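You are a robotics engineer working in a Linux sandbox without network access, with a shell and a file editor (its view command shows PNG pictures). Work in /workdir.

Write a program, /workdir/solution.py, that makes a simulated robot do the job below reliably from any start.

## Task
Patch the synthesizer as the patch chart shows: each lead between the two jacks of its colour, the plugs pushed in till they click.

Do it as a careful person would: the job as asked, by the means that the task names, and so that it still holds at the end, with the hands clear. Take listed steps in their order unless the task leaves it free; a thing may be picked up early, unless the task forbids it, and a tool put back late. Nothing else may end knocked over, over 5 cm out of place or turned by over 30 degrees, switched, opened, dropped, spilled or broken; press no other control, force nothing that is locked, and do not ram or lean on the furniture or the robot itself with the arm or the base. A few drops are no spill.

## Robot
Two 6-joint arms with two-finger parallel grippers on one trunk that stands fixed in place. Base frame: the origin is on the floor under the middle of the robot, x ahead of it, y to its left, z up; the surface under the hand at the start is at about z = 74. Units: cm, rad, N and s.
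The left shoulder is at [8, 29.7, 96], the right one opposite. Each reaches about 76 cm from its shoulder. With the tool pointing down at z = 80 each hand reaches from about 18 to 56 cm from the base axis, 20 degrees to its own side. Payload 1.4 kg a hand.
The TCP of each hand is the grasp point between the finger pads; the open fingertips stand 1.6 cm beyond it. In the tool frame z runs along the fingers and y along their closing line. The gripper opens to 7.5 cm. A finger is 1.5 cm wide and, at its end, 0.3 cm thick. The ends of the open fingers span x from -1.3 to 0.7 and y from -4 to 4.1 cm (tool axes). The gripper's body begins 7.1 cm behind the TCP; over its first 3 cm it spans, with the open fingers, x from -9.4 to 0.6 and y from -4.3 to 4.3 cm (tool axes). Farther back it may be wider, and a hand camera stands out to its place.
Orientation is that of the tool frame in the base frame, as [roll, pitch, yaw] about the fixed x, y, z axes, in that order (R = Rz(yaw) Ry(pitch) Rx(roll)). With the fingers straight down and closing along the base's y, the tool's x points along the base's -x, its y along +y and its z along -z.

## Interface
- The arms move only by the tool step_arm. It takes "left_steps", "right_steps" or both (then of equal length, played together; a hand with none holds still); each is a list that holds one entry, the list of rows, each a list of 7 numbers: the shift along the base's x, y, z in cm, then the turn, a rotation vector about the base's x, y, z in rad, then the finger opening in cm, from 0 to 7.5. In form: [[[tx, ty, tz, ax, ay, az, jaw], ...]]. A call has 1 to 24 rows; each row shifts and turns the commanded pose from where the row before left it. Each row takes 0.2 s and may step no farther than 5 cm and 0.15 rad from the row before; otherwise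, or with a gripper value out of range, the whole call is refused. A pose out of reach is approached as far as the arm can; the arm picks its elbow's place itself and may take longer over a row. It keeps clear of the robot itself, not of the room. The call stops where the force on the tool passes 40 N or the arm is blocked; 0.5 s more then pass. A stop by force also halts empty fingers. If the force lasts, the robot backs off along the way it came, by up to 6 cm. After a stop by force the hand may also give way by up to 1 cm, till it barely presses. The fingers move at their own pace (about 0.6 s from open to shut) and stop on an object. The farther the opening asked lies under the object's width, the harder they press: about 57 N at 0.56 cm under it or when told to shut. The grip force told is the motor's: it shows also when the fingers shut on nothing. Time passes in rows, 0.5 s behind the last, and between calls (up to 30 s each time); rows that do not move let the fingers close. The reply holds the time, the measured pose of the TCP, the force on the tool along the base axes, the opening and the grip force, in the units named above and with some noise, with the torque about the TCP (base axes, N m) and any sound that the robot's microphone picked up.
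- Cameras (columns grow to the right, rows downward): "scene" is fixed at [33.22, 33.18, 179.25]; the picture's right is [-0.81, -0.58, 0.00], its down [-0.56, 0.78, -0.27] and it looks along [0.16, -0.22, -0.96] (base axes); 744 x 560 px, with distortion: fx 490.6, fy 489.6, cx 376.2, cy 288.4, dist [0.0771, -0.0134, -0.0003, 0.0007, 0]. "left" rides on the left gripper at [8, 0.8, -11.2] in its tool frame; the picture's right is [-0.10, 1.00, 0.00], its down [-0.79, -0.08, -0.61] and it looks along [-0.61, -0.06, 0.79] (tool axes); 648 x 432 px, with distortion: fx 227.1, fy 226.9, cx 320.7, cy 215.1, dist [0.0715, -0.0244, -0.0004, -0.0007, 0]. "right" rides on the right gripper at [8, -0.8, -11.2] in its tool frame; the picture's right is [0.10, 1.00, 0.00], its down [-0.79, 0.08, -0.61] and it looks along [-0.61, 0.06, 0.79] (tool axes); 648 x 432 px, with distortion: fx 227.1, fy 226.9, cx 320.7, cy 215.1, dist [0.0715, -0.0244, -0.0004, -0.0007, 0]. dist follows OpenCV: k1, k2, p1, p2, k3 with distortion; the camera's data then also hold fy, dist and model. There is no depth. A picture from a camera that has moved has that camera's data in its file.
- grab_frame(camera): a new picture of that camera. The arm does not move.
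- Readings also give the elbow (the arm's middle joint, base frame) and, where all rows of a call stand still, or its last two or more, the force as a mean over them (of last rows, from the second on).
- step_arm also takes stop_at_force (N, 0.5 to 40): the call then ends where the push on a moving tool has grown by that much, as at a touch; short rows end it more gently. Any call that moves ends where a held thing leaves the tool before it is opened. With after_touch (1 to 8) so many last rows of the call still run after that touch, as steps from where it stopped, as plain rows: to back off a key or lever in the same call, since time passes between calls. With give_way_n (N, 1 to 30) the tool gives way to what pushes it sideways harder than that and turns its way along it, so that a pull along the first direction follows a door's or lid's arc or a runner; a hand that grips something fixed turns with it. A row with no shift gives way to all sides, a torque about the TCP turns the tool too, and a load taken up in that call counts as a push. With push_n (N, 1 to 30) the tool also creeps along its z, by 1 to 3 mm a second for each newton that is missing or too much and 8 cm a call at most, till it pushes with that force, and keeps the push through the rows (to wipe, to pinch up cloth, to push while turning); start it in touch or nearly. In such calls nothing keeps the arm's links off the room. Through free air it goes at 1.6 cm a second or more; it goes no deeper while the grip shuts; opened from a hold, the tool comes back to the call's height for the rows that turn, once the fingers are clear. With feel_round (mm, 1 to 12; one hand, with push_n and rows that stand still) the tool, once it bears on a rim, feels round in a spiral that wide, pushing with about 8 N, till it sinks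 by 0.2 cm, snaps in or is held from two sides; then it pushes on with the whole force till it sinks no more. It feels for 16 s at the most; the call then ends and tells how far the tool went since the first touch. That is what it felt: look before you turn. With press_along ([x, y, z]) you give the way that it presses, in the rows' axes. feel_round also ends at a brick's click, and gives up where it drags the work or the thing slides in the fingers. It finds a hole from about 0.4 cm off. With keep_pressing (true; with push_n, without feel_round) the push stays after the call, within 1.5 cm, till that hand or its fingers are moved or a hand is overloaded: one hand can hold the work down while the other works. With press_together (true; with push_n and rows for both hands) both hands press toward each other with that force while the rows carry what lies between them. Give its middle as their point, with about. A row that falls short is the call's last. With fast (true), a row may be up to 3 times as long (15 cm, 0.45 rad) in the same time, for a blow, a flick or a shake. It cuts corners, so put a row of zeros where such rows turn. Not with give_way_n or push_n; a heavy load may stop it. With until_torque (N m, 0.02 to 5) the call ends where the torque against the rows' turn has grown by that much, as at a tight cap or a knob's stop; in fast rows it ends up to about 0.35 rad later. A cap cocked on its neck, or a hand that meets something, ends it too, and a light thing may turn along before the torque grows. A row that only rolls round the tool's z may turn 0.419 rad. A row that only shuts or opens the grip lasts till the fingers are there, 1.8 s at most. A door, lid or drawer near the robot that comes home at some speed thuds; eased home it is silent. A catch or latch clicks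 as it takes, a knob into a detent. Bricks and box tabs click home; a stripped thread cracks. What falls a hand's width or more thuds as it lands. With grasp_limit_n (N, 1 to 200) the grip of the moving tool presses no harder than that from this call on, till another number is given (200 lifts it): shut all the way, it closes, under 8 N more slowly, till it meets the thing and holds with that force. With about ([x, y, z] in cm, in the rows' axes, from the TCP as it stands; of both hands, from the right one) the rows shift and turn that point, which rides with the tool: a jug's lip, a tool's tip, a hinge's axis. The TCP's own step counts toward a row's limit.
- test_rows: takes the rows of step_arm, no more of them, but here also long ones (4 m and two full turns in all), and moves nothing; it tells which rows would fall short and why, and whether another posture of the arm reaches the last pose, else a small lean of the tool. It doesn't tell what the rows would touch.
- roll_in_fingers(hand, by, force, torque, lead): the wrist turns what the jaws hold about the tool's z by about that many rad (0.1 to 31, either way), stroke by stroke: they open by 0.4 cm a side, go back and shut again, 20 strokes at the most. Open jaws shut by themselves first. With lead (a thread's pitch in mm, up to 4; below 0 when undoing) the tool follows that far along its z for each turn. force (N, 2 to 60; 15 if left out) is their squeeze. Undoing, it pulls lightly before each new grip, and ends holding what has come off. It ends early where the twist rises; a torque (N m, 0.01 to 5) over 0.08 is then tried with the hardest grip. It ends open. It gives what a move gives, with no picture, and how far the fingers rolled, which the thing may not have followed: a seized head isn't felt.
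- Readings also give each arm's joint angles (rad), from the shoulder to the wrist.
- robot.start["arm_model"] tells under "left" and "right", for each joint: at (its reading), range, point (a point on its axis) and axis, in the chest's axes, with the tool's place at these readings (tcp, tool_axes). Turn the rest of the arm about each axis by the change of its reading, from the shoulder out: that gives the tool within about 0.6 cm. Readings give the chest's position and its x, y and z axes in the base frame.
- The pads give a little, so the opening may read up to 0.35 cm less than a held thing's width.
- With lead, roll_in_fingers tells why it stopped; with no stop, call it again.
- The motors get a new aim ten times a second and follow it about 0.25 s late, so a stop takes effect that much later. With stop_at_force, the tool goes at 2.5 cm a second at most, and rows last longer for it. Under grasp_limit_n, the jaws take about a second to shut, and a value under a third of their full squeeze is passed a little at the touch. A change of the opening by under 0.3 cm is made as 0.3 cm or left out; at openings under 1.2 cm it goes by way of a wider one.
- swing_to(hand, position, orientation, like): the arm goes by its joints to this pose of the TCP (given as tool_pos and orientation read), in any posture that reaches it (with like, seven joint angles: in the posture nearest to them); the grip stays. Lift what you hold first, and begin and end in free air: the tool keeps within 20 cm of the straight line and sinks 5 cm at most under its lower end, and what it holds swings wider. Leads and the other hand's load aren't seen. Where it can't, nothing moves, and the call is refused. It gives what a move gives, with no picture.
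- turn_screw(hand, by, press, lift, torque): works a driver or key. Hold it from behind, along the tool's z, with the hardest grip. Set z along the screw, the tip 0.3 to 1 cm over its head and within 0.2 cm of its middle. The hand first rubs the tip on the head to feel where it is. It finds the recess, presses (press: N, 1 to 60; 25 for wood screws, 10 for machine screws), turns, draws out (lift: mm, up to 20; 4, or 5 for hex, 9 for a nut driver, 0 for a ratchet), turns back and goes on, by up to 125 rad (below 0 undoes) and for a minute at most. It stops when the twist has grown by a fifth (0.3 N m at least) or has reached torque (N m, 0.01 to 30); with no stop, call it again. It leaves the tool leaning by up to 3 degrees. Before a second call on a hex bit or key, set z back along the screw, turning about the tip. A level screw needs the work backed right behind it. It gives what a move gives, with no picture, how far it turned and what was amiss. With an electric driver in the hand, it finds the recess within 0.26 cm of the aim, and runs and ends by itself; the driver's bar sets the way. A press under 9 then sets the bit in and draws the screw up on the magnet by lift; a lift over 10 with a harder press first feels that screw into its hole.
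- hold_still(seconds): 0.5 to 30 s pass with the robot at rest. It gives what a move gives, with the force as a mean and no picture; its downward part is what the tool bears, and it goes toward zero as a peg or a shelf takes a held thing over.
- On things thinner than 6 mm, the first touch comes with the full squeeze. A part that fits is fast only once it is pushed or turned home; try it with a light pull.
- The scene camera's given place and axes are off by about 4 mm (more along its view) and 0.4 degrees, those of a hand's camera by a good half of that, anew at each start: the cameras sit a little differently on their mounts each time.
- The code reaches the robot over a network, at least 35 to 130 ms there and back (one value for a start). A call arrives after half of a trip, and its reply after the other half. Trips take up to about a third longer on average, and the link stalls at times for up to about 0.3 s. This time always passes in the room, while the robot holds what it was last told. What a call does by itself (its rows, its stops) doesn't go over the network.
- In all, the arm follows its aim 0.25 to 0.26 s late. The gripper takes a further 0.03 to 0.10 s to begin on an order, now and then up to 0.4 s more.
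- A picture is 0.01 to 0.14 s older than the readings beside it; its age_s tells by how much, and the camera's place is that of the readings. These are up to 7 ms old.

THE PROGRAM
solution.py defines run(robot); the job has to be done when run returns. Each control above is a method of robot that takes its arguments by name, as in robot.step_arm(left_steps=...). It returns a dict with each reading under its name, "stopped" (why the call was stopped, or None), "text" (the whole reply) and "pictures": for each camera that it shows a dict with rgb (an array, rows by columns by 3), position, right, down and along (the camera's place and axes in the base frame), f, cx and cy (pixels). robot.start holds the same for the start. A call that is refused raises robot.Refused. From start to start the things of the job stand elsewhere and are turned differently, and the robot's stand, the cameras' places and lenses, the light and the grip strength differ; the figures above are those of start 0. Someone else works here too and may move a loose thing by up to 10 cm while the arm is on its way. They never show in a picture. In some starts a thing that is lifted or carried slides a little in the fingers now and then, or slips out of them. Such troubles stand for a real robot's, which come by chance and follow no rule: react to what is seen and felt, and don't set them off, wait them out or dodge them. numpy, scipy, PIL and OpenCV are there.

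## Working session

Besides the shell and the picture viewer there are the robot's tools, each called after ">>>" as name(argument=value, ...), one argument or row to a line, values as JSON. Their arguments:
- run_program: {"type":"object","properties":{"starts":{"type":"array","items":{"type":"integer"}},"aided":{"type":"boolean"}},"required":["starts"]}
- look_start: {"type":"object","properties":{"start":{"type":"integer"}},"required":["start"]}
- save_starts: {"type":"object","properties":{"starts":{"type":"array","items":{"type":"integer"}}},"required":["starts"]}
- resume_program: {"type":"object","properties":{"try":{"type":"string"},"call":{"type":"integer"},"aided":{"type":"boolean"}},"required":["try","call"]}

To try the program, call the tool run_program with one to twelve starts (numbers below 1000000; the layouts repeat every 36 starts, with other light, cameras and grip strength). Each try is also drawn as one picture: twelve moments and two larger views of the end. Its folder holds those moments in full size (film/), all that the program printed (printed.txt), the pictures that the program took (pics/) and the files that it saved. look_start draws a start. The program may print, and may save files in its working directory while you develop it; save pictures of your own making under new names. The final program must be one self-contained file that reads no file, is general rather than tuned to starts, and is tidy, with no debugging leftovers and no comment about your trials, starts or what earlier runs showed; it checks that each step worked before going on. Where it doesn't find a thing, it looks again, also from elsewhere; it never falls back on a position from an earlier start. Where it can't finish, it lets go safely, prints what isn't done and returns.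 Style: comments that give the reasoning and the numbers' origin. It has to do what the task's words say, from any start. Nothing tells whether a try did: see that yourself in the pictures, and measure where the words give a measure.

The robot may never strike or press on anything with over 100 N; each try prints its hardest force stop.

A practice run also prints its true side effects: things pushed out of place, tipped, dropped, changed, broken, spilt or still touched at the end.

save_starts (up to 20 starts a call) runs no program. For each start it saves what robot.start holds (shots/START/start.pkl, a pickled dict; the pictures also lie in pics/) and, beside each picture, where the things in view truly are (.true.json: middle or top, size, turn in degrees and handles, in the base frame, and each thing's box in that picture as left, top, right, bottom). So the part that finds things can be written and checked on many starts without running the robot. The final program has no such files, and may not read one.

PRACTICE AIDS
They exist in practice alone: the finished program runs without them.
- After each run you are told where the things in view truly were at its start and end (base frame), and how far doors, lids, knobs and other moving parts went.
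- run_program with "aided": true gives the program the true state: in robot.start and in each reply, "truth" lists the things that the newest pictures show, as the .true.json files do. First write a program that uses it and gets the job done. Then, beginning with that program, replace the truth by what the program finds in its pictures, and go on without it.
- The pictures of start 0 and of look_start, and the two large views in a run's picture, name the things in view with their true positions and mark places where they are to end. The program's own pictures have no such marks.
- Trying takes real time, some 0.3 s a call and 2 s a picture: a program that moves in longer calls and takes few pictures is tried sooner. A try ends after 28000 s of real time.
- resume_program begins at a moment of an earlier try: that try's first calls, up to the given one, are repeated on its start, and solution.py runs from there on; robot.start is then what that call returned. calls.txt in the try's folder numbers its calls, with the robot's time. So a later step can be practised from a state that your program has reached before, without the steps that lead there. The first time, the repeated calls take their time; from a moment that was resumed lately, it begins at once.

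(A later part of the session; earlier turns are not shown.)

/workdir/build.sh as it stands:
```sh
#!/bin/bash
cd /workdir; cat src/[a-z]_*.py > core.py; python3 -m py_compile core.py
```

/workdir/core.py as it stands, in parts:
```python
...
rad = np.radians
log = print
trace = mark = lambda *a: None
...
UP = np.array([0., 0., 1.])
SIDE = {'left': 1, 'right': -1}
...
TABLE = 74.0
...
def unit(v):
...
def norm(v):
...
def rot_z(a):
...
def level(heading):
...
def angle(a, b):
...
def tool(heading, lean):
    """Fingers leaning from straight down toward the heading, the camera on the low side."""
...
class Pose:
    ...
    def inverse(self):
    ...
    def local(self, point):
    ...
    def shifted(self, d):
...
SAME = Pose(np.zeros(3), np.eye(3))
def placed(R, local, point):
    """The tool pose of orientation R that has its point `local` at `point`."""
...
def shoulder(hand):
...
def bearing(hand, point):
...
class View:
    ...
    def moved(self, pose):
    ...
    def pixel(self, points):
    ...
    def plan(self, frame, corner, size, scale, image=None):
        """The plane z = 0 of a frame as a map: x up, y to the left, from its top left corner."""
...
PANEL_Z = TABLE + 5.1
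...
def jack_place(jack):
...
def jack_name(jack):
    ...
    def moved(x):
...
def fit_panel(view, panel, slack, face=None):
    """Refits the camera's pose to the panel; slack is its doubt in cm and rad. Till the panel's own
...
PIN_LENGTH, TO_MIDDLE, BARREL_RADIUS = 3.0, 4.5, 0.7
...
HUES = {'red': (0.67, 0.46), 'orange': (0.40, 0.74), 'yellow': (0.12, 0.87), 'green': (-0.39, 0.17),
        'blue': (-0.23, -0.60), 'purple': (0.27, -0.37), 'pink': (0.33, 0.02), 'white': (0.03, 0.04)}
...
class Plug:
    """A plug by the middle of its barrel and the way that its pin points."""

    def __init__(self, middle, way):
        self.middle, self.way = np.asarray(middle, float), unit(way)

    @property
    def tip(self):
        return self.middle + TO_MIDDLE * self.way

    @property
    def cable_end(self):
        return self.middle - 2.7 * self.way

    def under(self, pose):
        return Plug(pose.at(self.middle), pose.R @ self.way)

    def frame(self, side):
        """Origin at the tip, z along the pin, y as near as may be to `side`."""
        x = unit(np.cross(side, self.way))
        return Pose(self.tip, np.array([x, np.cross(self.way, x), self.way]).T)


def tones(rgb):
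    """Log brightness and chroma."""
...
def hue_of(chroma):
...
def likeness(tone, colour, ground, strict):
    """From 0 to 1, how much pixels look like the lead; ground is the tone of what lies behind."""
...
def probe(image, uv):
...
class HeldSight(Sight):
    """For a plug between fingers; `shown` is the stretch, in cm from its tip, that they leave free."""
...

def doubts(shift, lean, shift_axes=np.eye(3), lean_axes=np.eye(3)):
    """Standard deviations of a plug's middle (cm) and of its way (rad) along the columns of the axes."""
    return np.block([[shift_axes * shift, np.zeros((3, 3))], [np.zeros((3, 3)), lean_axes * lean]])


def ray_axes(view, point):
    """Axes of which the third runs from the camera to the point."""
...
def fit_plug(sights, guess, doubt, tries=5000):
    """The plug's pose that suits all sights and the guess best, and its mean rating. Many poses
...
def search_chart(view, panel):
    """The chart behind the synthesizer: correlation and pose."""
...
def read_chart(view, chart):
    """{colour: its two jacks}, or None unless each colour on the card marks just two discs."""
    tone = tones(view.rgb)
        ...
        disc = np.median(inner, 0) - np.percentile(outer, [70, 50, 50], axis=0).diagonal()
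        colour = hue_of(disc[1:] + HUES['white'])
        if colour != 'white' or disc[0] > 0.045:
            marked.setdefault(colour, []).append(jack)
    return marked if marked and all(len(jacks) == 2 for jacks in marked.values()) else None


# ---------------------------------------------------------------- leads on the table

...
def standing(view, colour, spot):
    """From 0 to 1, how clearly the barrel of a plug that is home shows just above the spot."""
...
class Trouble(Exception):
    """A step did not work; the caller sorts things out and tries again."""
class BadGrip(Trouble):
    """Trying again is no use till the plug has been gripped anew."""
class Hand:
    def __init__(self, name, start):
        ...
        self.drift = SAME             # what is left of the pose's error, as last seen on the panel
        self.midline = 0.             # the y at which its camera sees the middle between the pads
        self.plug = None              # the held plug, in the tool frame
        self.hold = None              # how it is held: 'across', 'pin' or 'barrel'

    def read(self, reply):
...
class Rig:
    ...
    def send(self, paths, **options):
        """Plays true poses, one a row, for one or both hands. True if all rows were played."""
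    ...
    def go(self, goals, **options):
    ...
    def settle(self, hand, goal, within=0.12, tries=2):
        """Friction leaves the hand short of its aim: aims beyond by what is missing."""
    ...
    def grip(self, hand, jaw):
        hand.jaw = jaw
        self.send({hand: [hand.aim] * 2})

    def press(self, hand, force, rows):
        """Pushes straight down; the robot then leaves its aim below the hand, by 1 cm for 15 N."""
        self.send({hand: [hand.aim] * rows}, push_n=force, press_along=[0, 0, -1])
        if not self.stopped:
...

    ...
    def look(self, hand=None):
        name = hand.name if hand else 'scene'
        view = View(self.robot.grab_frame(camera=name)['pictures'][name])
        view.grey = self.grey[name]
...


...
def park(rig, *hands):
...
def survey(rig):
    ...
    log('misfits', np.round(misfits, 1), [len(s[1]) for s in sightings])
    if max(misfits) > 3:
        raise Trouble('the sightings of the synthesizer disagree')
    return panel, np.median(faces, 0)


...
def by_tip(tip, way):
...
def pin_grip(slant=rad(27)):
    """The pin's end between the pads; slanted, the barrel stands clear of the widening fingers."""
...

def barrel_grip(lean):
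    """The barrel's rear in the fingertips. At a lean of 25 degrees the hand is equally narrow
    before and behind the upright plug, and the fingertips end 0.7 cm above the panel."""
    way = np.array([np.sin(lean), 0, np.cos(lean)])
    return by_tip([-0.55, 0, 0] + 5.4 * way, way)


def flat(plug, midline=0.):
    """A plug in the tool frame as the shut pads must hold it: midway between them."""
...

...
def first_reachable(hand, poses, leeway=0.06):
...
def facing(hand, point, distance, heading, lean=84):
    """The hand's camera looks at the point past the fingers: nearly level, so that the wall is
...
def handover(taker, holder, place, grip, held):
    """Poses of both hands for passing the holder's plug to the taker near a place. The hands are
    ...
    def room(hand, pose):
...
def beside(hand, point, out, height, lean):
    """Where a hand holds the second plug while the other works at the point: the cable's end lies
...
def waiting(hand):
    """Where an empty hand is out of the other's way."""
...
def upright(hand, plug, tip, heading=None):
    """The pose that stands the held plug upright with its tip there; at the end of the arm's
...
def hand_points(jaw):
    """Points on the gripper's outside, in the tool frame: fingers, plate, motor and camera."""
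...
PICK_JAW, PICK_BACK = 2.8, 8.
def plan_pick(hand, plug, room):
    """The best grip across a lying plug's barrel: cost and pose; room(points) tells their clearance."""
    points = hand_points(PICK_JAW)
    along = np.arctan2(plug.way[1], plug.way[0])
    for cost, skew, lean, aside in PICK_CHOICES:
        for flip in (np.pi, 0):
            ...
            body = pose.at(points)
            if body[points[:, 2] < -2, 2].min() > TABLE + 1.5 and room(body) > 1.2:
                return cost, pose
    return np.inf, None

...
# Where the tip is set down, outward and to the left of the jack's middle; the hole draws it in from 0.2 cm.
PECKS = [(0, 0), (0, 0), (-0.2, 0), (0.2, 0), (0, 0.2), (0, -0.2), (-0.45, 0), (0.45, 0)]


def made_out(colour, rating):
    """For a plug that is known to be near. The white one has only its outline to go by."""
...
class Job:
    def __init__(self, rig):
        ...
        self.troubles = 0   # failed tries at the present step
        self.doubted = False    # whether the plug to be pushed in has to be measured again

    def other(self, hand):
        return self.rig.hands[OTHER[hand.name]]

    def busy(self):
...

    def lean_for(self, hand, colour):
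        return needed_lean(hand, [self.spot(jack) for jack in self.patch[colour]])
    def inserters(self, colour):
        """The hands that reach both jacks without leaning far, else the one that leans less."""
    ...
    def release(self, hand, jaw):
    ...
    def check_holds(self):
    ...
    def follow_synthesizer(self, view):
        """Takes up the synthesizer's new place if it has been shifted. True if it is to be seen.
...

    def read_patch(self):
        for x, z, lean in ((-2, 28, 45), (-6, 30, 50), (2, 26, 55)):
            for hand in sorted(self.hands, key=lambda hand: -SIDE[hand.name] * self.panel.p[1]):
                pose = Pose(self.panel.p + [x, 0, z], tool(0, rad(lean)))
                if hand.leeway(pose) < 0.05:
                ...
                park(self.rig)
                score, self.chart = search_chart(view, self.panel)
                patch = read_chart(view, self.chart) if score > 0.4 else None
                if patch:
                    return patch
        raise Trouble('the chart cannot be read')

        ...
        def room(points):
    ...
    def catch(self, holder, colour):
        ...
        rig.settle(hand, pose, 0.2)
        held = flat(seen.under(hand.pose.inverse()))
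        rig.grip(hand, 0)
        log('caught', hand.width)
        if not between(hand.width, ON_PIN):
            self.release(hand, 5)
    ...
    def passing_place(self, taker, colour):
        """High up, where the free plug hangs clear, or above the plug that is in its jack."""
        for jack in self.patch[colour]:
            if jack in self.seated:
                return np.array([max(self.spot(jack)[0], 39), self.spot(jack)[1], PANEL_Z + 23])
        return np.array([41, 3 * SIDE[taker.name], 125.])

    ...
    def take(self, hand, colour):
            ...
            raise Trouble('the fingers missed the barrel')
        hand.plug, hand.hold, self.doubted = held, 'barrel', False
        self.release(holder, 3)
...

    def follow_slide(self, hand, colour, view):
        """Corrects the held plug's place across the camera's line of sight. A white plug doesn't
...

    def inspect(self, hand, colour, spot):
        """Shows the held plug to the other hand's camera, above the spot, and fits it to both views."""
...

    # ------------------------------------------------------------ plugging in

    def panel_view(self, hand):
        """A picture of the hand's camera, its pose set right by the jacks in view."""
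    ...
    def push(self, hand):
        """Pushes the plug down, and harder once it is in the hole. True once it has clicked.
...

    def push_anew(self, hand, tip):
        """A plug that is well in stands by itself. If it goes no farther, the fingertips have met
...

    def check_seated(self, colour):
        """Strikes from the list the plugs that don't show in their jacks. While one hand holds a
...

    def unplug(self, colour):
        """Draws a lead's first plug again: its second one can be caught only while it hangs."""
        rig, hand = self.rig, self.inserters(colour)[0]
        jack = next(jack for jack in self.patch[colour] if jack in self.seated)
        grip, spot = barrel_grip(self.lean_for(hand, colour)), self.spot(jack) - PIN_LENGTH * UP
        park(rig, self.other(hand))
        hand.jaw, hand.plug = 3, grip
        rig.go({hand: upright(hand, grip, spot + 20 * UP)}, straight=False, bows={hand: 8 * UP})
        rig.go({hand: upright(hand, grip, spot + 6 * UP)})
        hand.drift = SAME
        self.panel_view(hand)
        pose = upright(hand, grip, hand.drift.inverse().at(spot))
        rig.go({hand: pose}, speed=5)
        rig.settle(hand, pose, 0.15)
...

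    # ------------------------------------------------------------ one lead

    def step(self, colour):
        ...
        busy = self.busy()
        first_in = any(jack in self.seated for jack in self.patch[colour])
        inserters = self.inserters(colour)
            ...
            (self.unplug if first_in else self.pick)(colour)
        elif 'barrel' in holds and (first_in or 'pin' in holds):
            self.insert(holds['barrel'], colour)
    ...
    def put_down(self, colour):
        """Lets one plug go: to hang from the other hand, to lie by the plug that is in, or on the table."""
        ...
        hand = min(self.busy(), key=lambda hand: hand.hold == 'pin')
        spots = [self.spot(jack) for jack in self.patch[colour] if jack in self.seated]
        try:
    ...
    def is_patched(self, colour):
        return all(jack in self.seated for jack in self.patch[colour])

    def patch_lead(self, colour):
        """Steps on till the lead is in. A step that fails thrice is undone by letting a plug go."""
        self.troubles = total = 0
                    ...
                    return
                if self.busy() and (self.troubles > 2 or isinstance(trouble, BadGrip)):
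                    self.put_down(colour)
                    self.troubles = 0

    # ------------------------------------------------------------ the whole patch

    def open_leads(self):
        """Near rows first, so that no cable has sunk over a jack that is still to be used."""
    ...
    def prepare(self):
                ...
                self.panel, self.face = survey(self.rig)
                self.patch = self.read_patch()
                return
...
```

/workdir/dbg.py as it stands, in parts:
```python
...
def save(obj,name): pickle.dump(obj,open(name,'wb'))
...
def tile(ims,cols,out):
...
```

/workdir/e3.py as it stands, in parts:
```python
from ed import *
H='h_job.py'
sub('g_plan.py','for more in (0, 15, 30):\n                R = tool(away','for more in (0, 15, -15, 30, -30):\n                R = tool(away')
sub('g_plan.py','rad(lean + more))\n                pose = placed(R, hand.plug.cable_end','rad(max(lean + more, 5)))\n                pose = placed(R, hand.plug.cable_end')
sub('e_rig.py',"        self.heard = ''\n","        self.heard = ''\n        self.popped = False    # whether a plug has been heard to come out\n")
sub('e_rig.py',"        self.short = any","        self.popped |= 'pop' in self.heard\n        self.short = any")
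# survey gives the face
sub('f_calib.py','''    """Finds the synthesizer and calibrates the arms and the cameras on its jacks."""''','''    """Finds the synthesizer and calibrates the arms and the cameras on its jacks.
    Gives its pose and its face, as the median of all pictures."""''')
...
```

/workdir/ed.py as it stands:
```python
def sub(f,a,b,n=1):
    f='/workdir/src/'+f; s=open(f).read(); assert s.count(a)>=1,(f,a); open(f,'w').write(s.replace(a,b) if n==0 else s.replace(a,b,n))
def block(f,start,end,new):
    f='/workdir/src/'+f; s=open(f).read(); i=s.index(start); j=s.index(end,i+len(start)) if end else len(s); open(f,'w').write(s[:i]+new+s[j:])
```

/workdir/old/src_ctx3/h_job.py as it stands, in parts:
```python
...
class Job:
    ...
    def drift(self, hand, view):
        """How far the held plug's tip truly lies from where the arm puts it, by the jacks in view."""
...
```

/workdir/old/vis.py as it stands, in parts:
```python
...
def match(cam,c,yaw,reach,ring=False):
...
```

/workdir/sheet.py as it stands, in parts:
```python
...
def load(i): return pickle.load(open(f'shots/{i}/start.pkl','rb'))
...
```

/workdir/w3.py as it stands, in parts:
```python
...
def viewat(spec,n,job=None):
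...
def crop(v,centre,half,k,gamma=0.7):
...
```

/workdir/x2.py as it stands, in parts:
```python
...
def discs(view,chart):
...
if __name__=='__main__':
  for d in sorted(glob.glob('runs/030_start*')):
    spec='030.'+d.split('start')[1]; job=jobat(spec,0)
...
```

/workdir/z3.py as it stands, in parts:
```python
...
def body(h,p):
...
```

View /workdir/v/a.jpg

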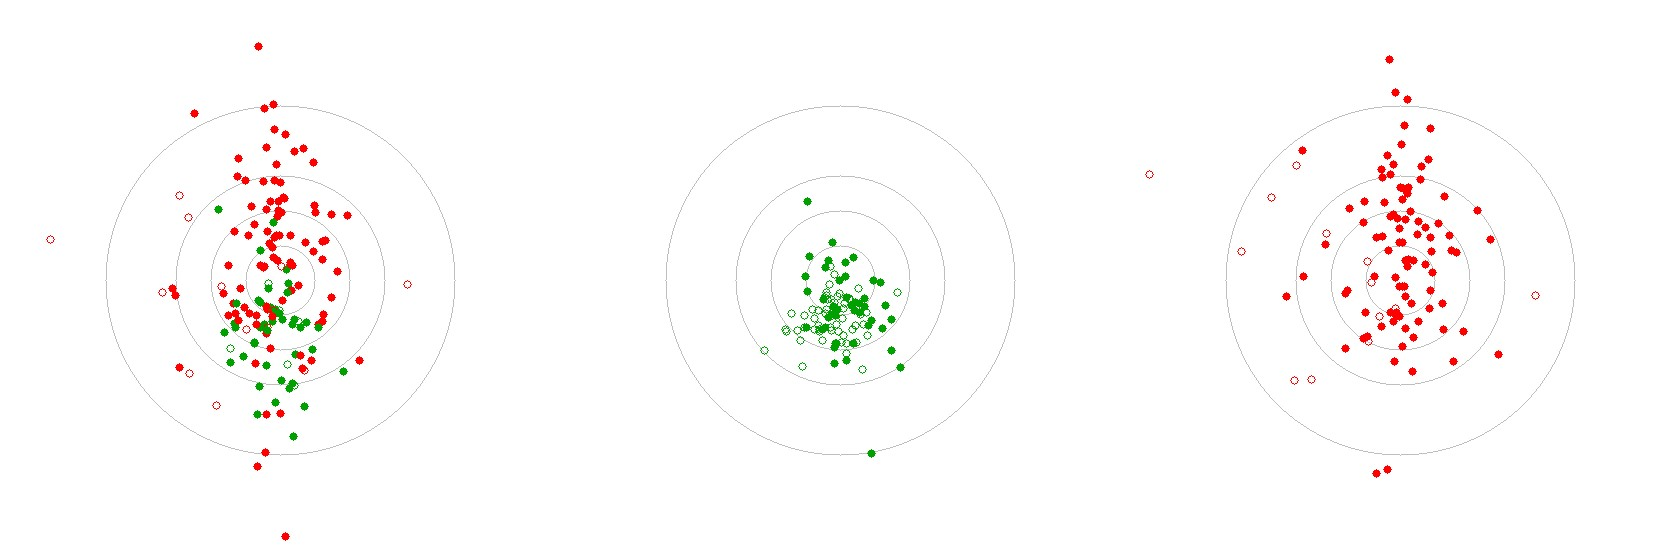

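```bash
cd /workdir && cp -r src old/src_ctx8a && cat > e1.py <<'E'
from ed import *
# ---- held plug remeasure
sub('c_plug.py','''def doubts(shift, lean''','''def end_ratings(view, colour, plug, shifts):
    """How clearly the pin's round end and the barrel's front show, if they are shifted by so
    much along the picture of the plug's axis."""
    tone = tones(cv2.GaussianBlur(view.rgb, (0, 0), 0.5)) - np.float32([0, *view.grey])

    def at(point, aside, ahead):
        axes = Plug(point, point - view.pose.p).frame(plug.way).R
        return probe(tone, view.pixel(point + (shifts[:, None] + ahead)[..., None] * axes[:, 1]
                                      + aside[:, None] * axes[:, 0]))

    def contrast(inner, outer, full):
        return np.minimum(np.linalg.norm((inner - outer) * [1, 1.5, 1.5], axis=-1) / full, 1)

    # The pin: an edge round its end, and edges on both sides that stop there.
    end, arc = plug.tip - 0.3 * plug.way, rad(np.arange(-60, 61, 20))
    cap = contrast(*(at(end, r * np.sin(arc), r * np.cos(arc)) for r in (0.2, 0.41)), 0.5)
    side, steps = np.array([-1, 1, -1, 1]), np.array([0, 0, 0.3, 0.3])
    before, beyond = (contrast(*(at(end, r * side, ahead) for r in (0.2, 0.41)), 0.5) for ahead in (-steps, steps + 0.4))
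    pin = (0.5 * np.sqrt(cap) + 0.5 * cap).mean(1) + 0.4 * (before - beyond).mean(1)
    # The barrel: its colour ends at the rim of its front, which shows as an ellipse.
    front, aside = plug.tip - PIN_LENGTH * plug.way, np.array([-0.55, -0.45, -0.2, 0, 0.2, 0.45, 0.55])
    rim = np.sqrt(BARREL_RADIUS ** 2 - aside ** 2) * abs(unit(front - view.pose.p) @ plug.way)
    inner, outer = at(front, aside, rim - 0.1), at(front, aside, rim + 0.1)
    if colour == 'white':
        ground = np.median(at(front, aside, rim - 0.7)[len(shifts) // 2, :, 0]) - 0.45
        barrel = np.sqrt(contrast(inner, outer, 0.4)) * likeness(inner, colour, ground, False)
    else:
        hue = np.float32(HUES[colour])
        barrel = (np.clip((inner - outer)[..., 1:] @ hue / (0.8 * hue @ hue), 0, 1)
                  * likeness(at(front, aside, rim - 0.25), colour, 0, False))
    return pin, barrel.mean(1)


def end_shifts(views, colour, plug):
    """By how much a held plug's tip and its barrel's front lie farther along in the pictures of
    the hand's own camera than thought, or None if a cable hides them."""
    shifts = np.arange(-1, 1.001, 0.025)
    pin, barrel = np.mean([end_ratings(view, colour, plug, shifts) for view in views], 0)
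    tips = shifts[:, None] - 0.09    # blur makes the bright pin look this much longer
    merit = pin[:, None] + barrel - 0.02 * (shifts / 0.3) ** 2 - 0.02 * ((tips - shifts) / 0.12) ** 2
    i, j = np.unravel_index(merit.argmax(), merit.shape)
    log('ends', len(views), tips[i].round(2), shifts[j].round(2), pin[i].round(2), barrel[j].round(2))
    return (tips[i, 0], shifts[j]) if barrel[j] > 0.62 else None


def doubts(shift, lean''')
sub('e_rig.py','''        self.midline = 0.             # the y at which its camera sees the middle between the pads
''','''        self.middles = []             # the y at which its camera has seen plugs between the pads
        self.views = []               # its camera's last pictures of the held plug, in the tool frame
''')
sub('e_rig.py','''    @property
    def aim(self):''','''    @property
    def midline(self):
        return np.median(self.middles or [0.])

    @property
    def aim(self):''')
sub('e_rig.py','''        hand.jaw = jaw
        self.send({hand: [hand.aim] * 2})''','''        hand.jaw, hand.views = jaw, []
        self.send({hand: [hand.aim] * 2})''')
sub('e_rig.py','''        self.send({hand: [hand.aim] * rows}, push_n''','''        hand.views = []
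        self.send({hand: [hand.aim] * rows}, push_n''')
block('h_job.py','    def follow_slide(','    def inspect(','''    def remeasure(self, hand, colour, view, touched=False):
        """Corrects the held plug's place and tilt by the hand's own camera, which cannot tell its
        distance. Once the tip has touched the panel its height is known, and that is kept."""
        view, plug = view.moved(hand.mount), hand.plug
        hand.views = hand.views[-2:] + [view]
        # A second plug is often hidden by its own cable; the white one is too like the rings.
        if self.other(hand).hold and colour != 'white':
            seen, rating = fit_plug([HeldSight(view, colour, plug.middle, (0, 4.2))], plug,
                                    doubts([0.3, 0.15, 0], [0, 0, 0], ray_axes(view, plug.middle)), 500)
            if rating > 0.7:
                hand.middles.append(seen.middle[1])
            log('midline', round(rating, 2), seen.middle[1].round(2), hand.midline.round(2))
        plug = flat(plug, hand.midline)
        shifts = end_shifts(hand.views, colour, plug)
        if shifts:
            ahead, across = np.cross(Y, unit(plug.tip - view.pose.p)), np.cross(Y, plug.way)
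            along = across if touched else ahead
            front = plug.tip - PIN_LENGTH * plug.way + shifts[1] * along / (along @ ahead)
            way = unit(plug.way + 0.6 * (shifts[0] - shifts[1]) / (2.7 * across @ ahead) * across)
            plug = by_tip(front + PIN_LENGTH * way, way)
        hand.plug = flat(plug, hand.midline)

''')
block('h_job.py','    def inspect(','    # ------------------------------------------------------------ plugging in','''    def show(self, hand, colour, spot):
        """Holds the plug out above the spot; the other hand's camera looks at it from the side.
        Gives that picture, and the pose in which the other hand could take the pin."""
        rig, helper = self.rig, self.other(hand)
        place = np.array([max(spot[0], 39), spot[1], PANEL_Z + 23])
        pose, pin_pose = handover(hand, helper, place, hand.plug, pin_grip())
        rig.go({hand: pose, helper: self.aside(helper, spot, 13, 97, 35)})
        plug = hand.plug.under(pose)
        heading = np.arctan2(plug.way[1], plug.way[0]) + SIDE[hand.name] * rad(100)
        rig.go({helper: facing(helper, plug.tip, 24, heading)})
        return rig.look(helper), pin_pose

    def shown(self, hand, colour, views):
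        """The plug that the hand holds by the barrel, fitted to pictures from two sides."""
        guess, axes = hand.plug.under(hand.pose), hand.pose.R
        plug, rating = fit_plug([HeldSight(view, colour, guess.middle, (0, 3.8)) for view in views], guess,
                                doubts([0.5, 0.2, 0.5], [0.2, 0.02, 0.2], axes, axes))
        trace(views, [(plug, rating)] * len(views), guess)
        log('inspected', round(rating, 2), hand.pose.local(plug.tip), hand.plug.tip, plug.way @ axes, hand.plug.way)
        return plug if made_out(colour, rating) else guess

    def inspect(self, hand, colour, spot):
        """Measures the held plug with both hands' cameras."""
        rig, helper = self.rig, self.other(hand)
        plug = self.shown(hand, colour, [self.show(hand, colour, spot)[0], rig.look(hand)])
        hand.plug, hand.views = flat(plug.under(hand.pose.inverse()), hand.midline), []
        rig.go({helper: self.aside(helper, spot, 13, 97, 35)})
        self.check_grip(hand, colour)

    def check_grip(self, hand, colour):
        grip = barrel_grip(self.lean_for(hand, colour))
        if angle(hand.plug.way, grip.way) > rad(17):
            raise BadGrip('the plug has swivelled in the fingers')

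    def take_back(self, holder, colour):
        """The other hand takes a second plug by its pin again, so that it can be gripped anew."""
        rig, hand = self.rig, self.other(holder)
        hand.jaw = 3.4
        view, pose = self.show(holder, colour, self.spot(self.seated_of(colour)[0]))
        rig.go({hand: pose * Pose([0, 0, -7], np.eye(3))}, speed=12, bows={hand: -3 * pose.R[:, 2]})
        plug = self.shown(holder, colour, [view, rig.look(hand)])
        pose = plug.frame(pose.R[:, 1]) * pin_grip().frame(Y).inverse()
        rig.go({hand: pose}, speed=5)
        rig.settle(hand, pose, 0.15)
        self.shut_on_pin(hand, plug)
        self.release(holder, 3.4)
        # Up and back, so that the cable sinks out from between the fingers.
        rig.go({holder: first_reachable(holder, [holder.aim * Pose([-up, 0, -4], np.eye(3)) for up in (5, 3, 1)])},
               speed=8)

''')
sub('h_job.py','''        held = flat(seen.under(hand.pose.inverse()))
        rig.grip(hand, 0)
        log('caught', hand.width)
''','''        self.shut_on_pin(hand, seen)

    def shut_on_pin(self, hand, plug):
        held = flat(plug.under(hand.pose.inverse()))
        self.rig.grip(hand, 0)
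        log('caught', hand.width)
''')
block('h_job.py','''        for jack in self.patch[colour]:
            if jack in self.seated:
                return np.array([max''','''        return np.array([41, 3''','''        for spot in map(self.spot, self.seated_of(colour)):
            return np.array([max(spot[0], 39), spot[1], PANEL_Z + 23])
''')
sub('h_job.py','''    def lean_for(self''','''    def seated_of(self, colour):
        return [jack for jack in self.patch[colour] if jack in self.seated]

    def aside(self, hand, spot, out, height, lean):
        return beside(hand, spot, out, height, lean) if hand.hold else waiting(hand)

    def lean_for(self''')
sub('h_job.py',"hand.plug, hand.hold, self.doubted = held, 'barrel', False","hand.plug, hand.hold, self.doubted, self.misheld = held, 'barrel', False, False")
sub('h_job.py','''has to be measured again
''','''has to be measured again
        self.misheld = False    # whether it has to be gripped anew
        self.blocked = []       # jacks at which a plug has stuck short of the click, once for each time
''')
block('h_job.py','    def push_anew(','    def check_seated(','''    def ease_off(self, hand, jaw):
        self.rig.press(hand, 1, 4)
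        self.rig.grip(hand, jaw)

    def push_anew(self, hand):
        """A plug that is well in stands by itself. If it goes no farther, the fingertips may have
        met the panel or a cable, or it is wedged askew: the fingers take it anew and higher up."""
        rig = self.rig
        self.ease_off(hand, 2.2)
        pose = hand.pose.shifted(0.6 * UP)
        rig.go({hand: pose}, speed=3)
        rig.settle(hand, pose, 0.15)
        rig.grip(hand, 0)
        self.check_holds()
        rig.press(hand, 27, 12)
        log('pushed again', rig.heard)
        return 'snap' in rig.heard

    def draw(self, hand, colour, tip):
        """The open fingers take a plug that stands in a jack, with its tip there, and draw it."""
        rig = self.rig
        self.panel_view(hand)
        plug = by_tip(hand.drift.inverse().at(tip), -UP)
        pose = upright(hand, barrel_grip(self.lean_for(hand, colour)), plug.tip)
        rig.go({hand: pose}, speed=4)
        rig.settle(hand, pose, 0.15)
        hand.plug, hand.hold = flat(plug.under(hand.pose.inverse()), hand.midline), 'barrel'
        rig.grip(hand, 0)
        log('drawn', hand.width, hand.plug.tip)
        self.check_holds()
        rig.go({hand: hand.aim.shifted(5 * UP)}, speed=3)

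    def stir(self, hand, spot):
        """Sweeps cables away from the jack: the tip goes round it, just above the panel."""
        centre = hand.aim.shifted(spot - self.panel_view(hand).tool.at(hand.plug.tip))
        heights = np.r_[3, 2, 1, 0.5, [0.15] * 26, 1, 2, 3]
        angles = (-1) ** len(self.blocked) * 0.35 * np.arange(len(heights)) + 2 * len(self.blocked)
        log('stir')
        self.rig.send({hand: [centre.shifted(1.6 * level(a) + h * UP) for a, h in zip(angles, heights)]})

    def peck(self, hand, colour, jack):
        """Sets the tip down on the jack till it goes in. True once it has clicked.
        Each descent is long and straight, as friction makes the tip wander where a joint turns back."""
        rig, spot = self.rig, self.spot(jack)
        outward = rot_z(bearing(hand.name, spot))
        hand.drift, touched, cluttered, misses = SAME, False, jack in self.blocked, 0
        for _ in PECKS:
            target = spot + outward @ [PECKS[misses][0] - INWARD, PECKS[misses][1], 0]
            above = upright(hand, hand.plug, hand.drift.inverse().at(target + 4 * UP))
            rig.go({hand: above}, speed=10)
            if cluttered:
                self.stir(hand, spot)
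                rig.go({hand: above}, speed=5)
            for height in (2, 0.5):
                view = self.panel_view(hand)
                self.remeasure(hand, colour, view, touched)
                error = target + height * UP - view.tool.at(hand.plug.tip)
                rig.go({hand: hand.aim.shifted(error)}, speed=5)
            if self.push(hand):
                log('PECK snap', misses, ((hand.drift * hand.pose).at(hand.plug.tip) - spot) @ outward)
                return True
            view = self.panel_view(hand)
            tip = view.tool.at(hand.plug.tip)
            depth = spot[2] - tip[2]
            log('PECK', misses, (tip - spot) @ outward, 'last error', error @ outward)
            if depth > 1.2:
                if self.push_anew(hand):
                    return True
                # What keeps it out then is a cable under the barrel, 0.3 cm thick.
                self.blocked.append(jack)
                self.ease_off(hand, 2.2)
                self.draw(hand, colour, spot - min(depth, PIN_LENGTH - 0.3) * UP)
                touched, cluttered, misses = False, True, 0
            else:
                # The tip lies on the panel, which tells what the camera can't: how far off it is.
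                ray = tip - view.pose.p
                shift = np.clip(depth, -0.45, 0.45) * ray / ray[2]
                hand.plug = Plug(hand.plug.middle + shift @ view.tool.R, hand.plug.way)
                touched, cluttered, misses = True, misses == 3, misses + 1
        return False

    def insert(self, hand, colour):
        rig, helper = self.rig, self.other(hand)
        jack = max((jack for jack in self.patch[colour] if jack not in self.seated),
                   key=lambda jack: norm(self.spot(jack) - shoulder(hand.name)))
        spot, heading = self.spot(jack), bearing(hand.name, self.spot(jack))
        if hand.pose.p[2] > 115 and helper.hold:
            rig.go({hand: Pose(spot + 45 * UP - 4 * level(heading), tool(heading, rad(80))),
                    helper: beside(helper, spot, 8, 106, 70)})
            rig.go({hand: placed(tool(heading, rad(45)), hand.plug.tip, spot + 19 * UP),
                    helper: beside(helper, spot, 12, 92, 35)})
        elif self.doubted:
            self.inspect(hand, colour, spot)
        rig.go({hand: upright(hand, hand.plug, spot + 9 * UP), helper: self.aside(helper, spot, 16, 87.5, 10)})
        view = rig.look(hand)
        if not (self.follow_synthesizer(view) or self.follow_synthesizer(rig.look())):
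            raise Trouble('the jacks are not to be seen')
        if norm(self.spot(jack) - spot) > 2:
            return
        self.remeasure(hand, colour, view)
        self.doubted = True
        if not self.peck(hand, colour, jack):
            raise (BadGrip if self.troubles else Trouble)(f'the plug does not click into {jack_name(jack)}')
        self.seated[jack], self.doubted = colour, False
        rig.press(hand, 1, 4)
        self.release(hand, 2.8)
        # Up till the cable is out from between the fingers.
        clear = [hand.aim.shifted(16 * UP - back * level(heading)) for back in (0, 3, 6, 9)]
        rig.go({hand: first_reachable(hand, clear)}, speed=10)

''')
block('h_job.py','    def unplug(','    # ------------------------------------------------------------ one lead','''    def unplug(self, colour):
        """Draws a lead's first plug again: its second one can be caught only while it hangs."""
        rig, hand, jack = self.rig, self.inserters(colour)[0], self.seated_of(colour)[0]
        grip, tip = barrel_grip(self.lean_for(hand, colour)), self.spot(jack) - PIN_LENGTH * UP
        park(rig, self.other(hand))
        hand.jaw, hand.drift, popped = 3, SAME, rig.popped
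        rig.go({hand: upright(hand, grip, tip + 20 * UP)}, straight=False, bows={hand: 8 * UP})
        rig.go({hand: upright(hand, grip, tip + 6 * UP)})
        self.draw(hand, colour, tip)
        del self.seated[jack]
        rig.popped = popped

''')
sub('h_job.py',"first_in = any(jack in self.seated for jack in self.patch[colour])","first_in = self.seated_of(colour)")
sub('h_job.py','''        elif 'barrel' in holds and (first_in''','''        elif 'barrel' in holds and first_in and self.misheld:
            self.take_back(holds['barrel'], colour)
        elif 'barrel' in holds and (first_in''')
sub('h_job.py',"spots = [self.spot(jack) for jack in self.patch[colour] if jack in self.seated]","spots = [self.spot(jack) for jack in self.seated_of(colour)]")
sub('h_job.py',"return all(jack in self.seated for jack in self.patch[colour])","return len(self.seated_of(colour)) == 2")
sub('h_job.py','''                if self.busy() and (self.troubles > 2 or isinstance(trouble, BadGrip)):
                    self.put_down(colour)
                    self.troubles = 0
''','''                if self.busy() and (self.troubles > 2 or isinstance(trouble, BadGrip)):
                    self.troubles = 0
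                    if self.seated_of(colour) and self.busy()[0].hold == 'barrel' and not self.misheld:
                        self.misheld = True
                    else:
                        self.put_down(colour)
''')
sub('h_job.py','''        """Steps on till the lead is in. A step that fails thrice is undone by letting a plug go."""''','''        """Steps on till the lead is in. A step that fails thrice is undone: a second plug goes back
        to the other hand, any other is let go."""''')
sub('h_job.py','''PECKS = [(0, 0), (0, 0), (-0.2, 0), (0.2, 0), (0, 0.2), (0, -0.2), (-0.45, 0), (0.45, 0)]
''','''PECKS = [(0, 0), (0, 0), (-0.2, 0), (0.2, 0), (-0.1, 0.2), (-0.1, -0.2), (-0.4, 0), (0.4, 0)]
INWARD = 0.12    # the arm and the pads yield outward by this much as the tip bears down
''')
block('g_plan.py','def barrel_grip(','def flat(','''def barrel_grip(lean):
    """The barrel's middle in the fingertips, which then end half a centimetre above the panel.
    At a lean of 25 degrees the hand is equally narrow before and behind the upright plug."""
    way = np.array([np.sin(lean), 0, np.cos(lean)])
    return by_tip([0.05, 0, 1.3] + 3.97 * way, way)


''')
sub('g_plan.py','''    """The best grip across a lying plug's barrel: cost and pose; room(points) tells their clearance."""
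    points = hand_points(PICK_JAW)
''','''    """The best grip across a lying plug's barrel: cost and pose; room(points) tells their clearance.
    Where none leaves 1.2 cm, it is the one that leaves most."""
    points, tight = hand_points(PICK_JAW), (np.inf, None)
''')
sub('g_plan.py','''            if body[points[:, 2] < -2, 2].min() > TABLE + 1.5 and room(body) > 1.2:
                return cost, pose
    return np.inf, None''','''            clearance = room(body) if body[points[:, 2] < -2, 2].min() > TABLE + 1.5 else 0
            if clearance > 1.2:
                return cost, pose
            if clearance > 0.5:
                tight = min(tight, (cost + 10 + 15 * (1.2 - clearance), pose), key=lambda plan: plan[0])
    return tight''')
sub('f_calib.py','''    if max(misfits) > 3:
''','''    if max(misfits) > 8:    # a picture that is taken for one jack aside would be 30 pixels off
''')
sub('d_chart.py','''        colour = hue_of(disc[1:] + HUES['white'])
        if colour != 'white' or disc[0] > 0.045:
            marked.setdefault(colour, []).append(jack)
''','''        colour = hue_of(disc[1:] + HUES['white'])
        if colour in ('white', 'pink'):
            # Bright light washes these two out: pink stays the redder, white turns bluish.
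            colour = 'pink' if disc[1] > 0.055 else 'white' if disc[0] - 0.5 * disc[2] > 0.055 else None
        if colour:
            marked.setdefault(colour, []).append(jack)
''')
sub('h_job.py','''    def read_patch(self):
        for x''','''    def read_patch(self):
        """A reading that lacks one of the leads' colours counts only if no other view does better."""
        readings = []
        for x''')
sub('h_job.py','''                score, self.chart = search_chart(view, self.panel)
                patch = read_chart(view, self.chart) if score > 0.4 else None
                if patch:
                    return patch
        raise Trouble('the chart cannot be read')''','''                score, chart = search_chart(view, self.panel)
                patch = read_chart(view, chart) if score > 0.4 else None
                if patch and len(patch) == len(HUES):
                    return patch, chart
                readings += [(patch, chart)] if patch else []
        if not readings:
            raise Trouble('the chart cannot be read')
        return max(readings, key=lambda reading: len(reading[0]))''')
sub('h_job.py',"self.patch = self.read_patch()","self.patch, self.chart = self.read_patch()")
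E
python3 e1.py && ./build.sh && cat > x4.py <<'E'
from dbg import *
from core import *
import core,w9
core.log=lambda *a:None
CH=dict(red=((0,0),(1,2)),yellow=((0,1),(3,0)),green=((0,2),(2,2)),blue=((1,1),(4,1)),pink=((1,0),(2,0)),purple=((2,1),(4,0)),orange=((3,1),(5,2)),white=((5,0),(4,2)))
print([ (spec,n) for spec,n,v,c in pickle.load(open('data/charts.pkl','rb')) if not (lambda m:m and all(sorted(m.get(a,[]))==sorted(b) for a,b in CH.items()))(read_chart(v,c))])
D=pickle.load(open('data/held.pkl','rb')); D=[c for c in D if not c['retry']]; M=pickle.load(open('data/mid.pkl','rb')); E=[];none=0
for c in D:
    p=c['plug']=flat(c['plug'],np.median(M[c['spec'],c['hand']])); a=w9.fit(c,c['views'][:3]); r=[end_shifts(c['views'][:k],c['colour'],p) for k in (1,2,3)]
    if None in r: none+=1; print(c['spec'],c['n'],c['colour'],c['first'],np.array(a[:4]),r); continue
    E.append(np.r_[a[0]-0.09,a[1],np.ravel(r)])
E=np.array(E); print(len(E),none,np.abs(E[:,6:]-E[:,:2]).max(0),'1 v 3',np.std(E[:,2:4]-E[:,6:],0),np.abs(E[:,2:4]-E[:,6:]).max(0),'2 v 3',np.std(E[:,4:6]-E[:,6:],0),'spread',E.mean(0),E.std(0),np.std(E[:,6]-E[:,7]))
E
python3 x4.py
```

```text
[('030.38', 34), ('030.38', 39), ('030.38', 44), ('030.38', 48), ('030.38', 53), ('030.38', 58)]
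030.38 603 white False [-0.07 -0.15  0.64  0.7 ] [None, (np.float64(0.13500000000000098), np.float64(-0.14999999999999925)), (np.float64(-0.16499999999999918), np.float64(-0.1999999999999993))]
030.38 772 purple False [ 0.08 -0.05  1.05  0.63] [None, None, (np.float64(-0.01499999999999893), np.float64(-0.07499999999999918))]
030.39 707 purple False [-0.47 -0.27  0.54  0.47] [None, None, None]
030.42 558 white False [0.43 0.55 0.88 0.63] [(np.float64(0.4350000000000013), np.float64(0.6000000000000014)), (np.float64(0.3350000000000012), np.float64(0.5750000000000015)), None]
030.43 538 white False [-0.32 -0.52  0.69  0.84] [(np.float64(0.38500000000000145), np.float64(0.30000000000000115)), None, (np.float64(-0.41499999999999937), np.float64(-0.5249999999999996))]
030.43 768 purple False [0.2  0.13 0.73 0.67] [None, (np.float64(0.11000000000000107), np.float64(0.1250000000000009)), (np.float64(0.11000000000000107), np.float64(0.1250000000000009))]
030.44 501 white False [ 0.05 -0.05  0.84  0.63] [None, None, (np.float64(-0.01499999999999893), np.float64(-0.049999999999999156))]
030.44 698 purple False [ 0.   -0.17  0.73  0.52] [(np.float64(-0.039999999999999064), np.float64(-0.1999999999999993)), (np.float64(-0.08999999999999911), np.float64(-0.17499999999999927)), None]
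030.44 801 pink False [0.13 0.25 0.86 0.51] [(np.float64(-0.01499999999999893), np.float64(0.2500000000000011)), (np.float64(0.03500000000000089), np.float64(0.27500000000000124)), None]
030.45 669 purple False [ 0.03 -0.12  0.9   0.57] [None, None, None]
030.45 766 pink False [ 0.03 -0.07  0.88  0.6 ] [None, None, None]
030.47 855 purple False [-0.1  -0.2   0.82  0.64] [None, (np.float64(-0.16499999999999918), np.float64(-0.1999999999999993)), (np.float64(-0.1899999999999992), np.float64(-0.1999999999999993))]
030.48 340 red False [0.1  0.   0.89 0.6 ] [None, None, None]
030.48 583 white False [-0.07 -0.02  0.71  0.64] [None, None, (np.float64(-0.16499999999999918), np.float64(-0.049999999999999156))]
030.48 847 purple False [-0.17 -0.22  0.83  0.39] [(np.float64(-0.11499999999999913), np.float64(-0.1999999999999993)), None, None]
030.48 1044 purple False [-0.02 -0.15  0.73  0.56] [(np.float64(0.03500000000000089), np.float64(-0.14999999999999925)), None, None]
149 16 [0.23 0.03] 1 v 3 [0.08 0.02] [0.43 0.1 ] 2 v 3 [0.05 0.01] spread [-0.1  -0.09 -0.08 -0.1  -0.09 -0.1  -0.09 -0.1 ] [0.15 0.15 0.17 0.15 0.16 0.15 0.15 0.15] 0.058429265783856495
```

```bash
cd /workdir && cat > x5.py <<'E'
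from x2 import *
for spec,n,v,c in pickle.load(open('data/charts.pkl','rb')):
    if spec=='030.38' and n!=53:
        r=discs(v,c); print(n,{j:(hue_of(d[1:]+HUES['white']),d) for j,d in r.items() if j in((0,1),(3,0),(3,1),(5,2),(0,0),(1,2))})
E
python3 x5.py
```

```text
34 {(0, 0): ('red', array([-0.62,  0.61,  0.4 ])), (3, 0): ('white', array([-0.06, -0.01,  0.37])), (0, 1): ('yellow', array([-0.07,  0.01,  0.51])), (3, 1): ('orange', array([-0.28,  0.22,  0.45])), (1, 2): ('red', array([-0.62,  0.64,  0.42])), (5, 2): ('orange', array([-0.28,  0.23,  0.46]))}
39 {(0, 0): ('red', array([-0.64,  0.6 ,  0.39])), (3, 0): ('white', array([-0.13, -0.05,  0.39])), (0, 1): ('yellow', array([-0.16, -0.03,  0.57])), (3, 1): ('orange', array([-0.35,  0.2 ,  0.45])), (1, 2): ('red', array([-0.66,  0.63,  0.42])), (5, 2): ('orange', array([-0.36,  0.2 ,  0.48]))}
44 {(0, 0): ('red', array([-0.63,  0.6 ,  0.4 ])), (3, 0): ('white', array([-0.08, -0.04,  0.38])), (0, 1): ('yellow', array([-0.11, -0.  ,  0.5 ])), (3, 1): ('orange', array([-0.3 ,  0.21,  0.42])), (1, 2): ('red', array([-0.62,  0.62,  0.41])), (5, 2): ('orange', array([-0.3 ,  0.22,  0.45]))}
48 {(0, 0): ('red', array([-0.61,  0.6 ,  0.4 ])), (3, 0): ('white', array([-0.12, -0.02,  0.4 ])), (0, 1): ('yellow', array([-0.12,  0.02,  0.57])), (3, 1): ('orange', array([-0.31,  0.22,  0.46])), (1, 2): ('red', array([-0.63,  0.63,  0.41])), (5, 2): ('orange', array([-0.32,  0.23,  0.47]))}
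58 {(0, 0): ('red', array([-0.67,  0.65,  0.44])), (3, 0): ('white', array([-0.13, -0.06,  0.41])), (0, 1): ('yellow', array([-0.17, -0.05,  0.65])), (3, 1): ('orange', array([-0.34,  0.19,  0.48])), (1, 2): ('red', array([-0.67,  0.69,  0.45])), (5, 2): ('orange', array([-0.36,  0.21,  0.5 ]))}
157 {(0, 0): ('red', array([-0.7 ,  0.62,  0.43])), (3, 0): ('yellow', array([-0.17, -0.02,  0.43])), (0, 1): ('yellow', array([-0.18, -0.07,  0.55])), (3, 1): ('orange', array([-0.36,  0.21,  0.47])), (1, 2): ('red', array([-0.68,  0.63,  0.43])), (5, 2): ('orange', array([-0.36,  0.21,  0.49]))}
```

```bash
cd /workdir && cat > e2.py <<'E'
from ed import *
block('d_chart.py','''        colour = hue_of(disc[1:] + HUES['white'])''','''        if colour:''','''        # Bright light washes the colours out but keeps their hue; white then turns bluish.
        if disc[0] > -0.2 and disc[2] < 0.15:
            colour = 'pink' if disc[1] > 0.055 else 'white' if disc[0] - 0.5 * disc[2] > 0.055 else None
        else:
            colour = max(HUES.keys() - {'pink', 'white'}, key=lambda name: unit(HUES[name]) @ disc[1:])
''')
sub('c_plug.py',"if barrel[j] > 0.62 else None","if barrel[j] > (0.68 if colour == 'white' else 0.45) else None")
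E
python3 e2.py && ./build.sh && python3 x4.py | cut -c1-200 | sed 's/np.float64//g'; for k in 37 38 39 40 42 43 44 45 47; do echo $k; grep -A60 "STATE end" runs/030_start$k/log.txt | grep shown | sed 's/[{}]//g; s/): /)/g' | grep -o -E "\((5, 0|4, 2)\)[0-9.]+" | tr '\n' ' '; echo; done
```

```text
[('030.38', 53)]
030.37 543 white False [-0.17 -0.05  0.78  0.69] [((0.03500000000000089), (-0.049999999999999156)), None, ((-0.039999999999999064), (-0.024999999999999134))]
030.38 603 white False [-0.07 -0.15  0.64  0.7 ] [None, None, ((-0.16499999999999918), (-0.1999999999999993))]
030.42 558 white False [0.43 0.55 0.88 0.63] [((0.4350000000000013), (0.6000000000000014)), ((0.3350000000000012), (0.5750000000000015)), None]
030.43 538 white False [-0.32 -0.52  0.69  0.84] [None, None, ((-0.41499999999999937), (-0.5249999999999996))]
030.44 501 white False [ 0.05 -0.05  0.84  0.63] [None, None, None]
030.47 587 white False [-0.2  -0.37  0.82  0.69] [None, None, ((-0.28999999999999926), (-0.37499999999999944))]
030.48 583 white False [-0.07 -0.02  0.71  0.64] [None, None, None]
030.48 847 purple False [-0.17 -0.22  0.83  0.39] [((-0.11499999999999913), (-0.1999999999999993)), ((-0.26499999999999924), (-0.1999999999999993)), None]
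157 8 [0.33 0.03] 1 v 3 [0.08 0.02] [0.43 0.1 ] 2 v 3 [0.05 0.01] spread [-0.1  -0.09 -0.08 -0.1  -0.08 -0.1  -0.08 -0.09] [0.15 0.15 0.17 0.15 0.15 0.15 0.14 0.15] 0.06021930049995575
37
(5, 0)0.0 (4, 2)0.1 (5, 0)0.0 (4, 2)0.1 (5, 0)0.0 (4, 2)0.0 (5, 0)0.0 (4, 2)0.9 (5, 0)0.2 (4, 2)0.0 (5, 0)0.1 (4, 2)0.2 
38
(5, 0)0.0 (4, 2)0.2 (5, 0)0.0 (4, 2)0.0 (5, 0)0.0 (4, 2)0.0 (5, 0)0.0 (4, 2)0.6 (5, 0)0.0 (4, 2)0.0 (5, 0)0.1 (4, 2)0.2 
39
(5, 0)0.1 (4, 2)0.5 (5, 0)0.0 (4, 2)0.1 (5, 0)0.3 (4, 2)0.2 (5, 0)0.2 (4, 2)0.3 (5, 0)0.3 (4, 2)0.0 (5, 0)0.7 (4, 2)0.0 
40

42
(5, 0)0.0 (4, 2)0.1 (5, 0)0.0 (4, 2)0.1 (5, 0)0.2 (4, 2)0.0 (5, 0)0.0 (4, 2)0.0 (5, 0)0.0 (4, 2)0.2 (5, 0)0.4 (4, 2)0.0 
43
(5, 0)0.0 (4, 2)0.0 (5, 0)0.0 (4, 2)0.0 (5, 0)0.0 (4, 2)0.0 (5, 0)0.0 (4, 2)0.0 (5, 0)0.0 (4, 2)0.1 (5, 0)0.5 (4, 2)0.0 
44
(5, 0)0.0 (4, 2)0.0 (5, 0)0.0 (4, 2)0.0 (5, 0)0.0 (4, 2)0.0 (5, 0)0.0 (4, 2)0.1 (5, 0)0.7 (4, 2)0.5 (5, 0)0.4 (4, 2)0.4 
45
(5, 0)0.0 (4, 2)0.0 (5, 0)0.0 (4, 2)0.0 (5, 0)0.0 (4, 2)0.2 (5, 0)0.0 (4, 2)0.5 (5, 0)0.0 (4, 2)0.0 (5, 0)1.0 (4, 2)0.2 
47
(5, 0)0.0 (4, 2)0.1 (5, 0)0.0 (4, 2)0.1 (5, 0)0.6 (4, 2)0.0 (5, 0)0.0 (4, 2)0.2 (5, 0)0.0 (4, 2)0.0 (5, 0)0.9 (4, 2)0.0 
```

```bash
cd /workdir && cat > x6.py <<'E'
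from w3 import *
import core
core.log=lambda *a:None
out=[]
for d in sorted(glob.glob('runs/030_start*')):
    spec=d[5:].replace('_start','.'); L=open(d+'/log.txt').read().split('\n'); n=0; last=None
    for i,l in enumerate(L):
        m=re.match(r'  #(\d+)',l)
        if m and 'grab_frame' in l: n=int(m.group(1))
        if l.startswith('shown'):
            job,v=viewat(spec,n); s=fit_panel(v,job.panel,(0.5,0.02),job.face); 
            if s: v=s[0]
            v.hand=None; v.picture=None; out.append(dict(spec=spec,n=n,view=v,panel=job.panel,face=job.face,seated=dict(job.seated),fit=len(s[1]) if s else 0))
save(out,'data/ends.pkl'); print([(c['spec'],c['n'],c['fit'],len(c['seated'])) for c in out])
E
python3 x6.py; cat > x7.py <<'E'
from w3 import *
ims=[]
for c in pickle.load(open('data/ends.pkl','rb')):
    if c['spec'] in ('030.37','030.43','030.42'):
        for j in ((5,0),(4,2)):
            v=c['view']; spot=c['panel'].at(jack_place(j)); im,o=crop(v,spot+1.5*UP,22,3.5,1)
            aside = unit(np.cross(UP, spot - v.pose.p))
            for u in v.pixel(np.array([spot + up * UP + 0.35 * k * aside for up in (0.4, 1, 1.6) for k in (-1, 0, 1)])): cv2.circle(im,tuple(int(x) for x in (u-o+.5)*3.5),1,(255,0,0),-1)
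            cv2.putText(im,'%.1f'%standing(v,'white',spot),(3,12),0,0.42,(0,255,0),1); ims.append(im)
tile(ims,12,'v/a.jpg')
E
python3 x7.py
```

```text
[('030.37', 903, 18, 16), ('030.37', 906, 12, 16), ('030.37', 909, 22, 16), ('030.37', 914, 17, 16), ('030.37', 917, 11, 16), ('030.37', 920, 18, 16), ('030.38', 789, 24, 14), ('030.38', 792, 14, 14), ('030.38', 795, 25, 14), ('030.38', 799, 22, 14), ('030.38', 802, 13, 14), ('030.38', 805, 23, 14), ('030.39', 924, 19, 15), ('030.39', 927, 15, 15), ('030.39', 930, 24, 15), ('030.39', 1019, 15, 15), ('030.39', 1022, 10, 15), ('030.39', 1025, 22, 15), ('030.39', 1029, 16, 15), ('030.39', 1032, 13, 15), ('030.39', 1035, 16, 16), ('030.39', 1040, 16, 16), ('030.39', 1043, 10, 16), ('030.39', 1046, 22, 16), ('030.39', 1050, 18, 16), ('030.39', 1053, 15, 16), ('030.39', 1056, 18, 16), ('030.40', 707, 33, 7), ('030.40', 710, 26, 7), ('030.40', 713, 35, 7), ('030.40', 717, 32, 7), ('030.40', 720, 28, 7), ('030.40', 723, 34, 6), ('030.42', 932, 17, 16), ('030.42', 935, 13, 16), ('030.42', 938, 18, 16), ('030.42', 942, 20, 16), ('030.42', 945, 11, 16), ('030.42', 948, 16, 16), ('030.43', 895, 24, 16), ('030.43', 898, 13, 16), ('030.43', 901, 20, 16), ('030.43', 905, 17, 16), ('030.43', 908, 16, 16), ('030.43', 911, 19, 16), ('030.44', 819, 14, 16), ('030.44', 822, 10, 16), ('030.44', 825, 20, 16), ('030.44', 830, 10, 16), ('030.44', 833, 10, 16), ('030.44', 836, 7, 16), ('030.45', 826, 22, 16), ('030.45', 829, 10, 16), ('030.45', 832, 14, 16), ('030.45', 837, 19, 16), ('030.45', 840, 15, 16), ('030.45', 843, 22, 16), ('030.47', 991, 25, 16), ('030.47', 994, 8, 16), ('030.47', 997, 14, 16), ('030.47', 1002, 20, 16), ('030.47', 1005, 20, 16), ('030.47', 1008, 25, 16)]
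```

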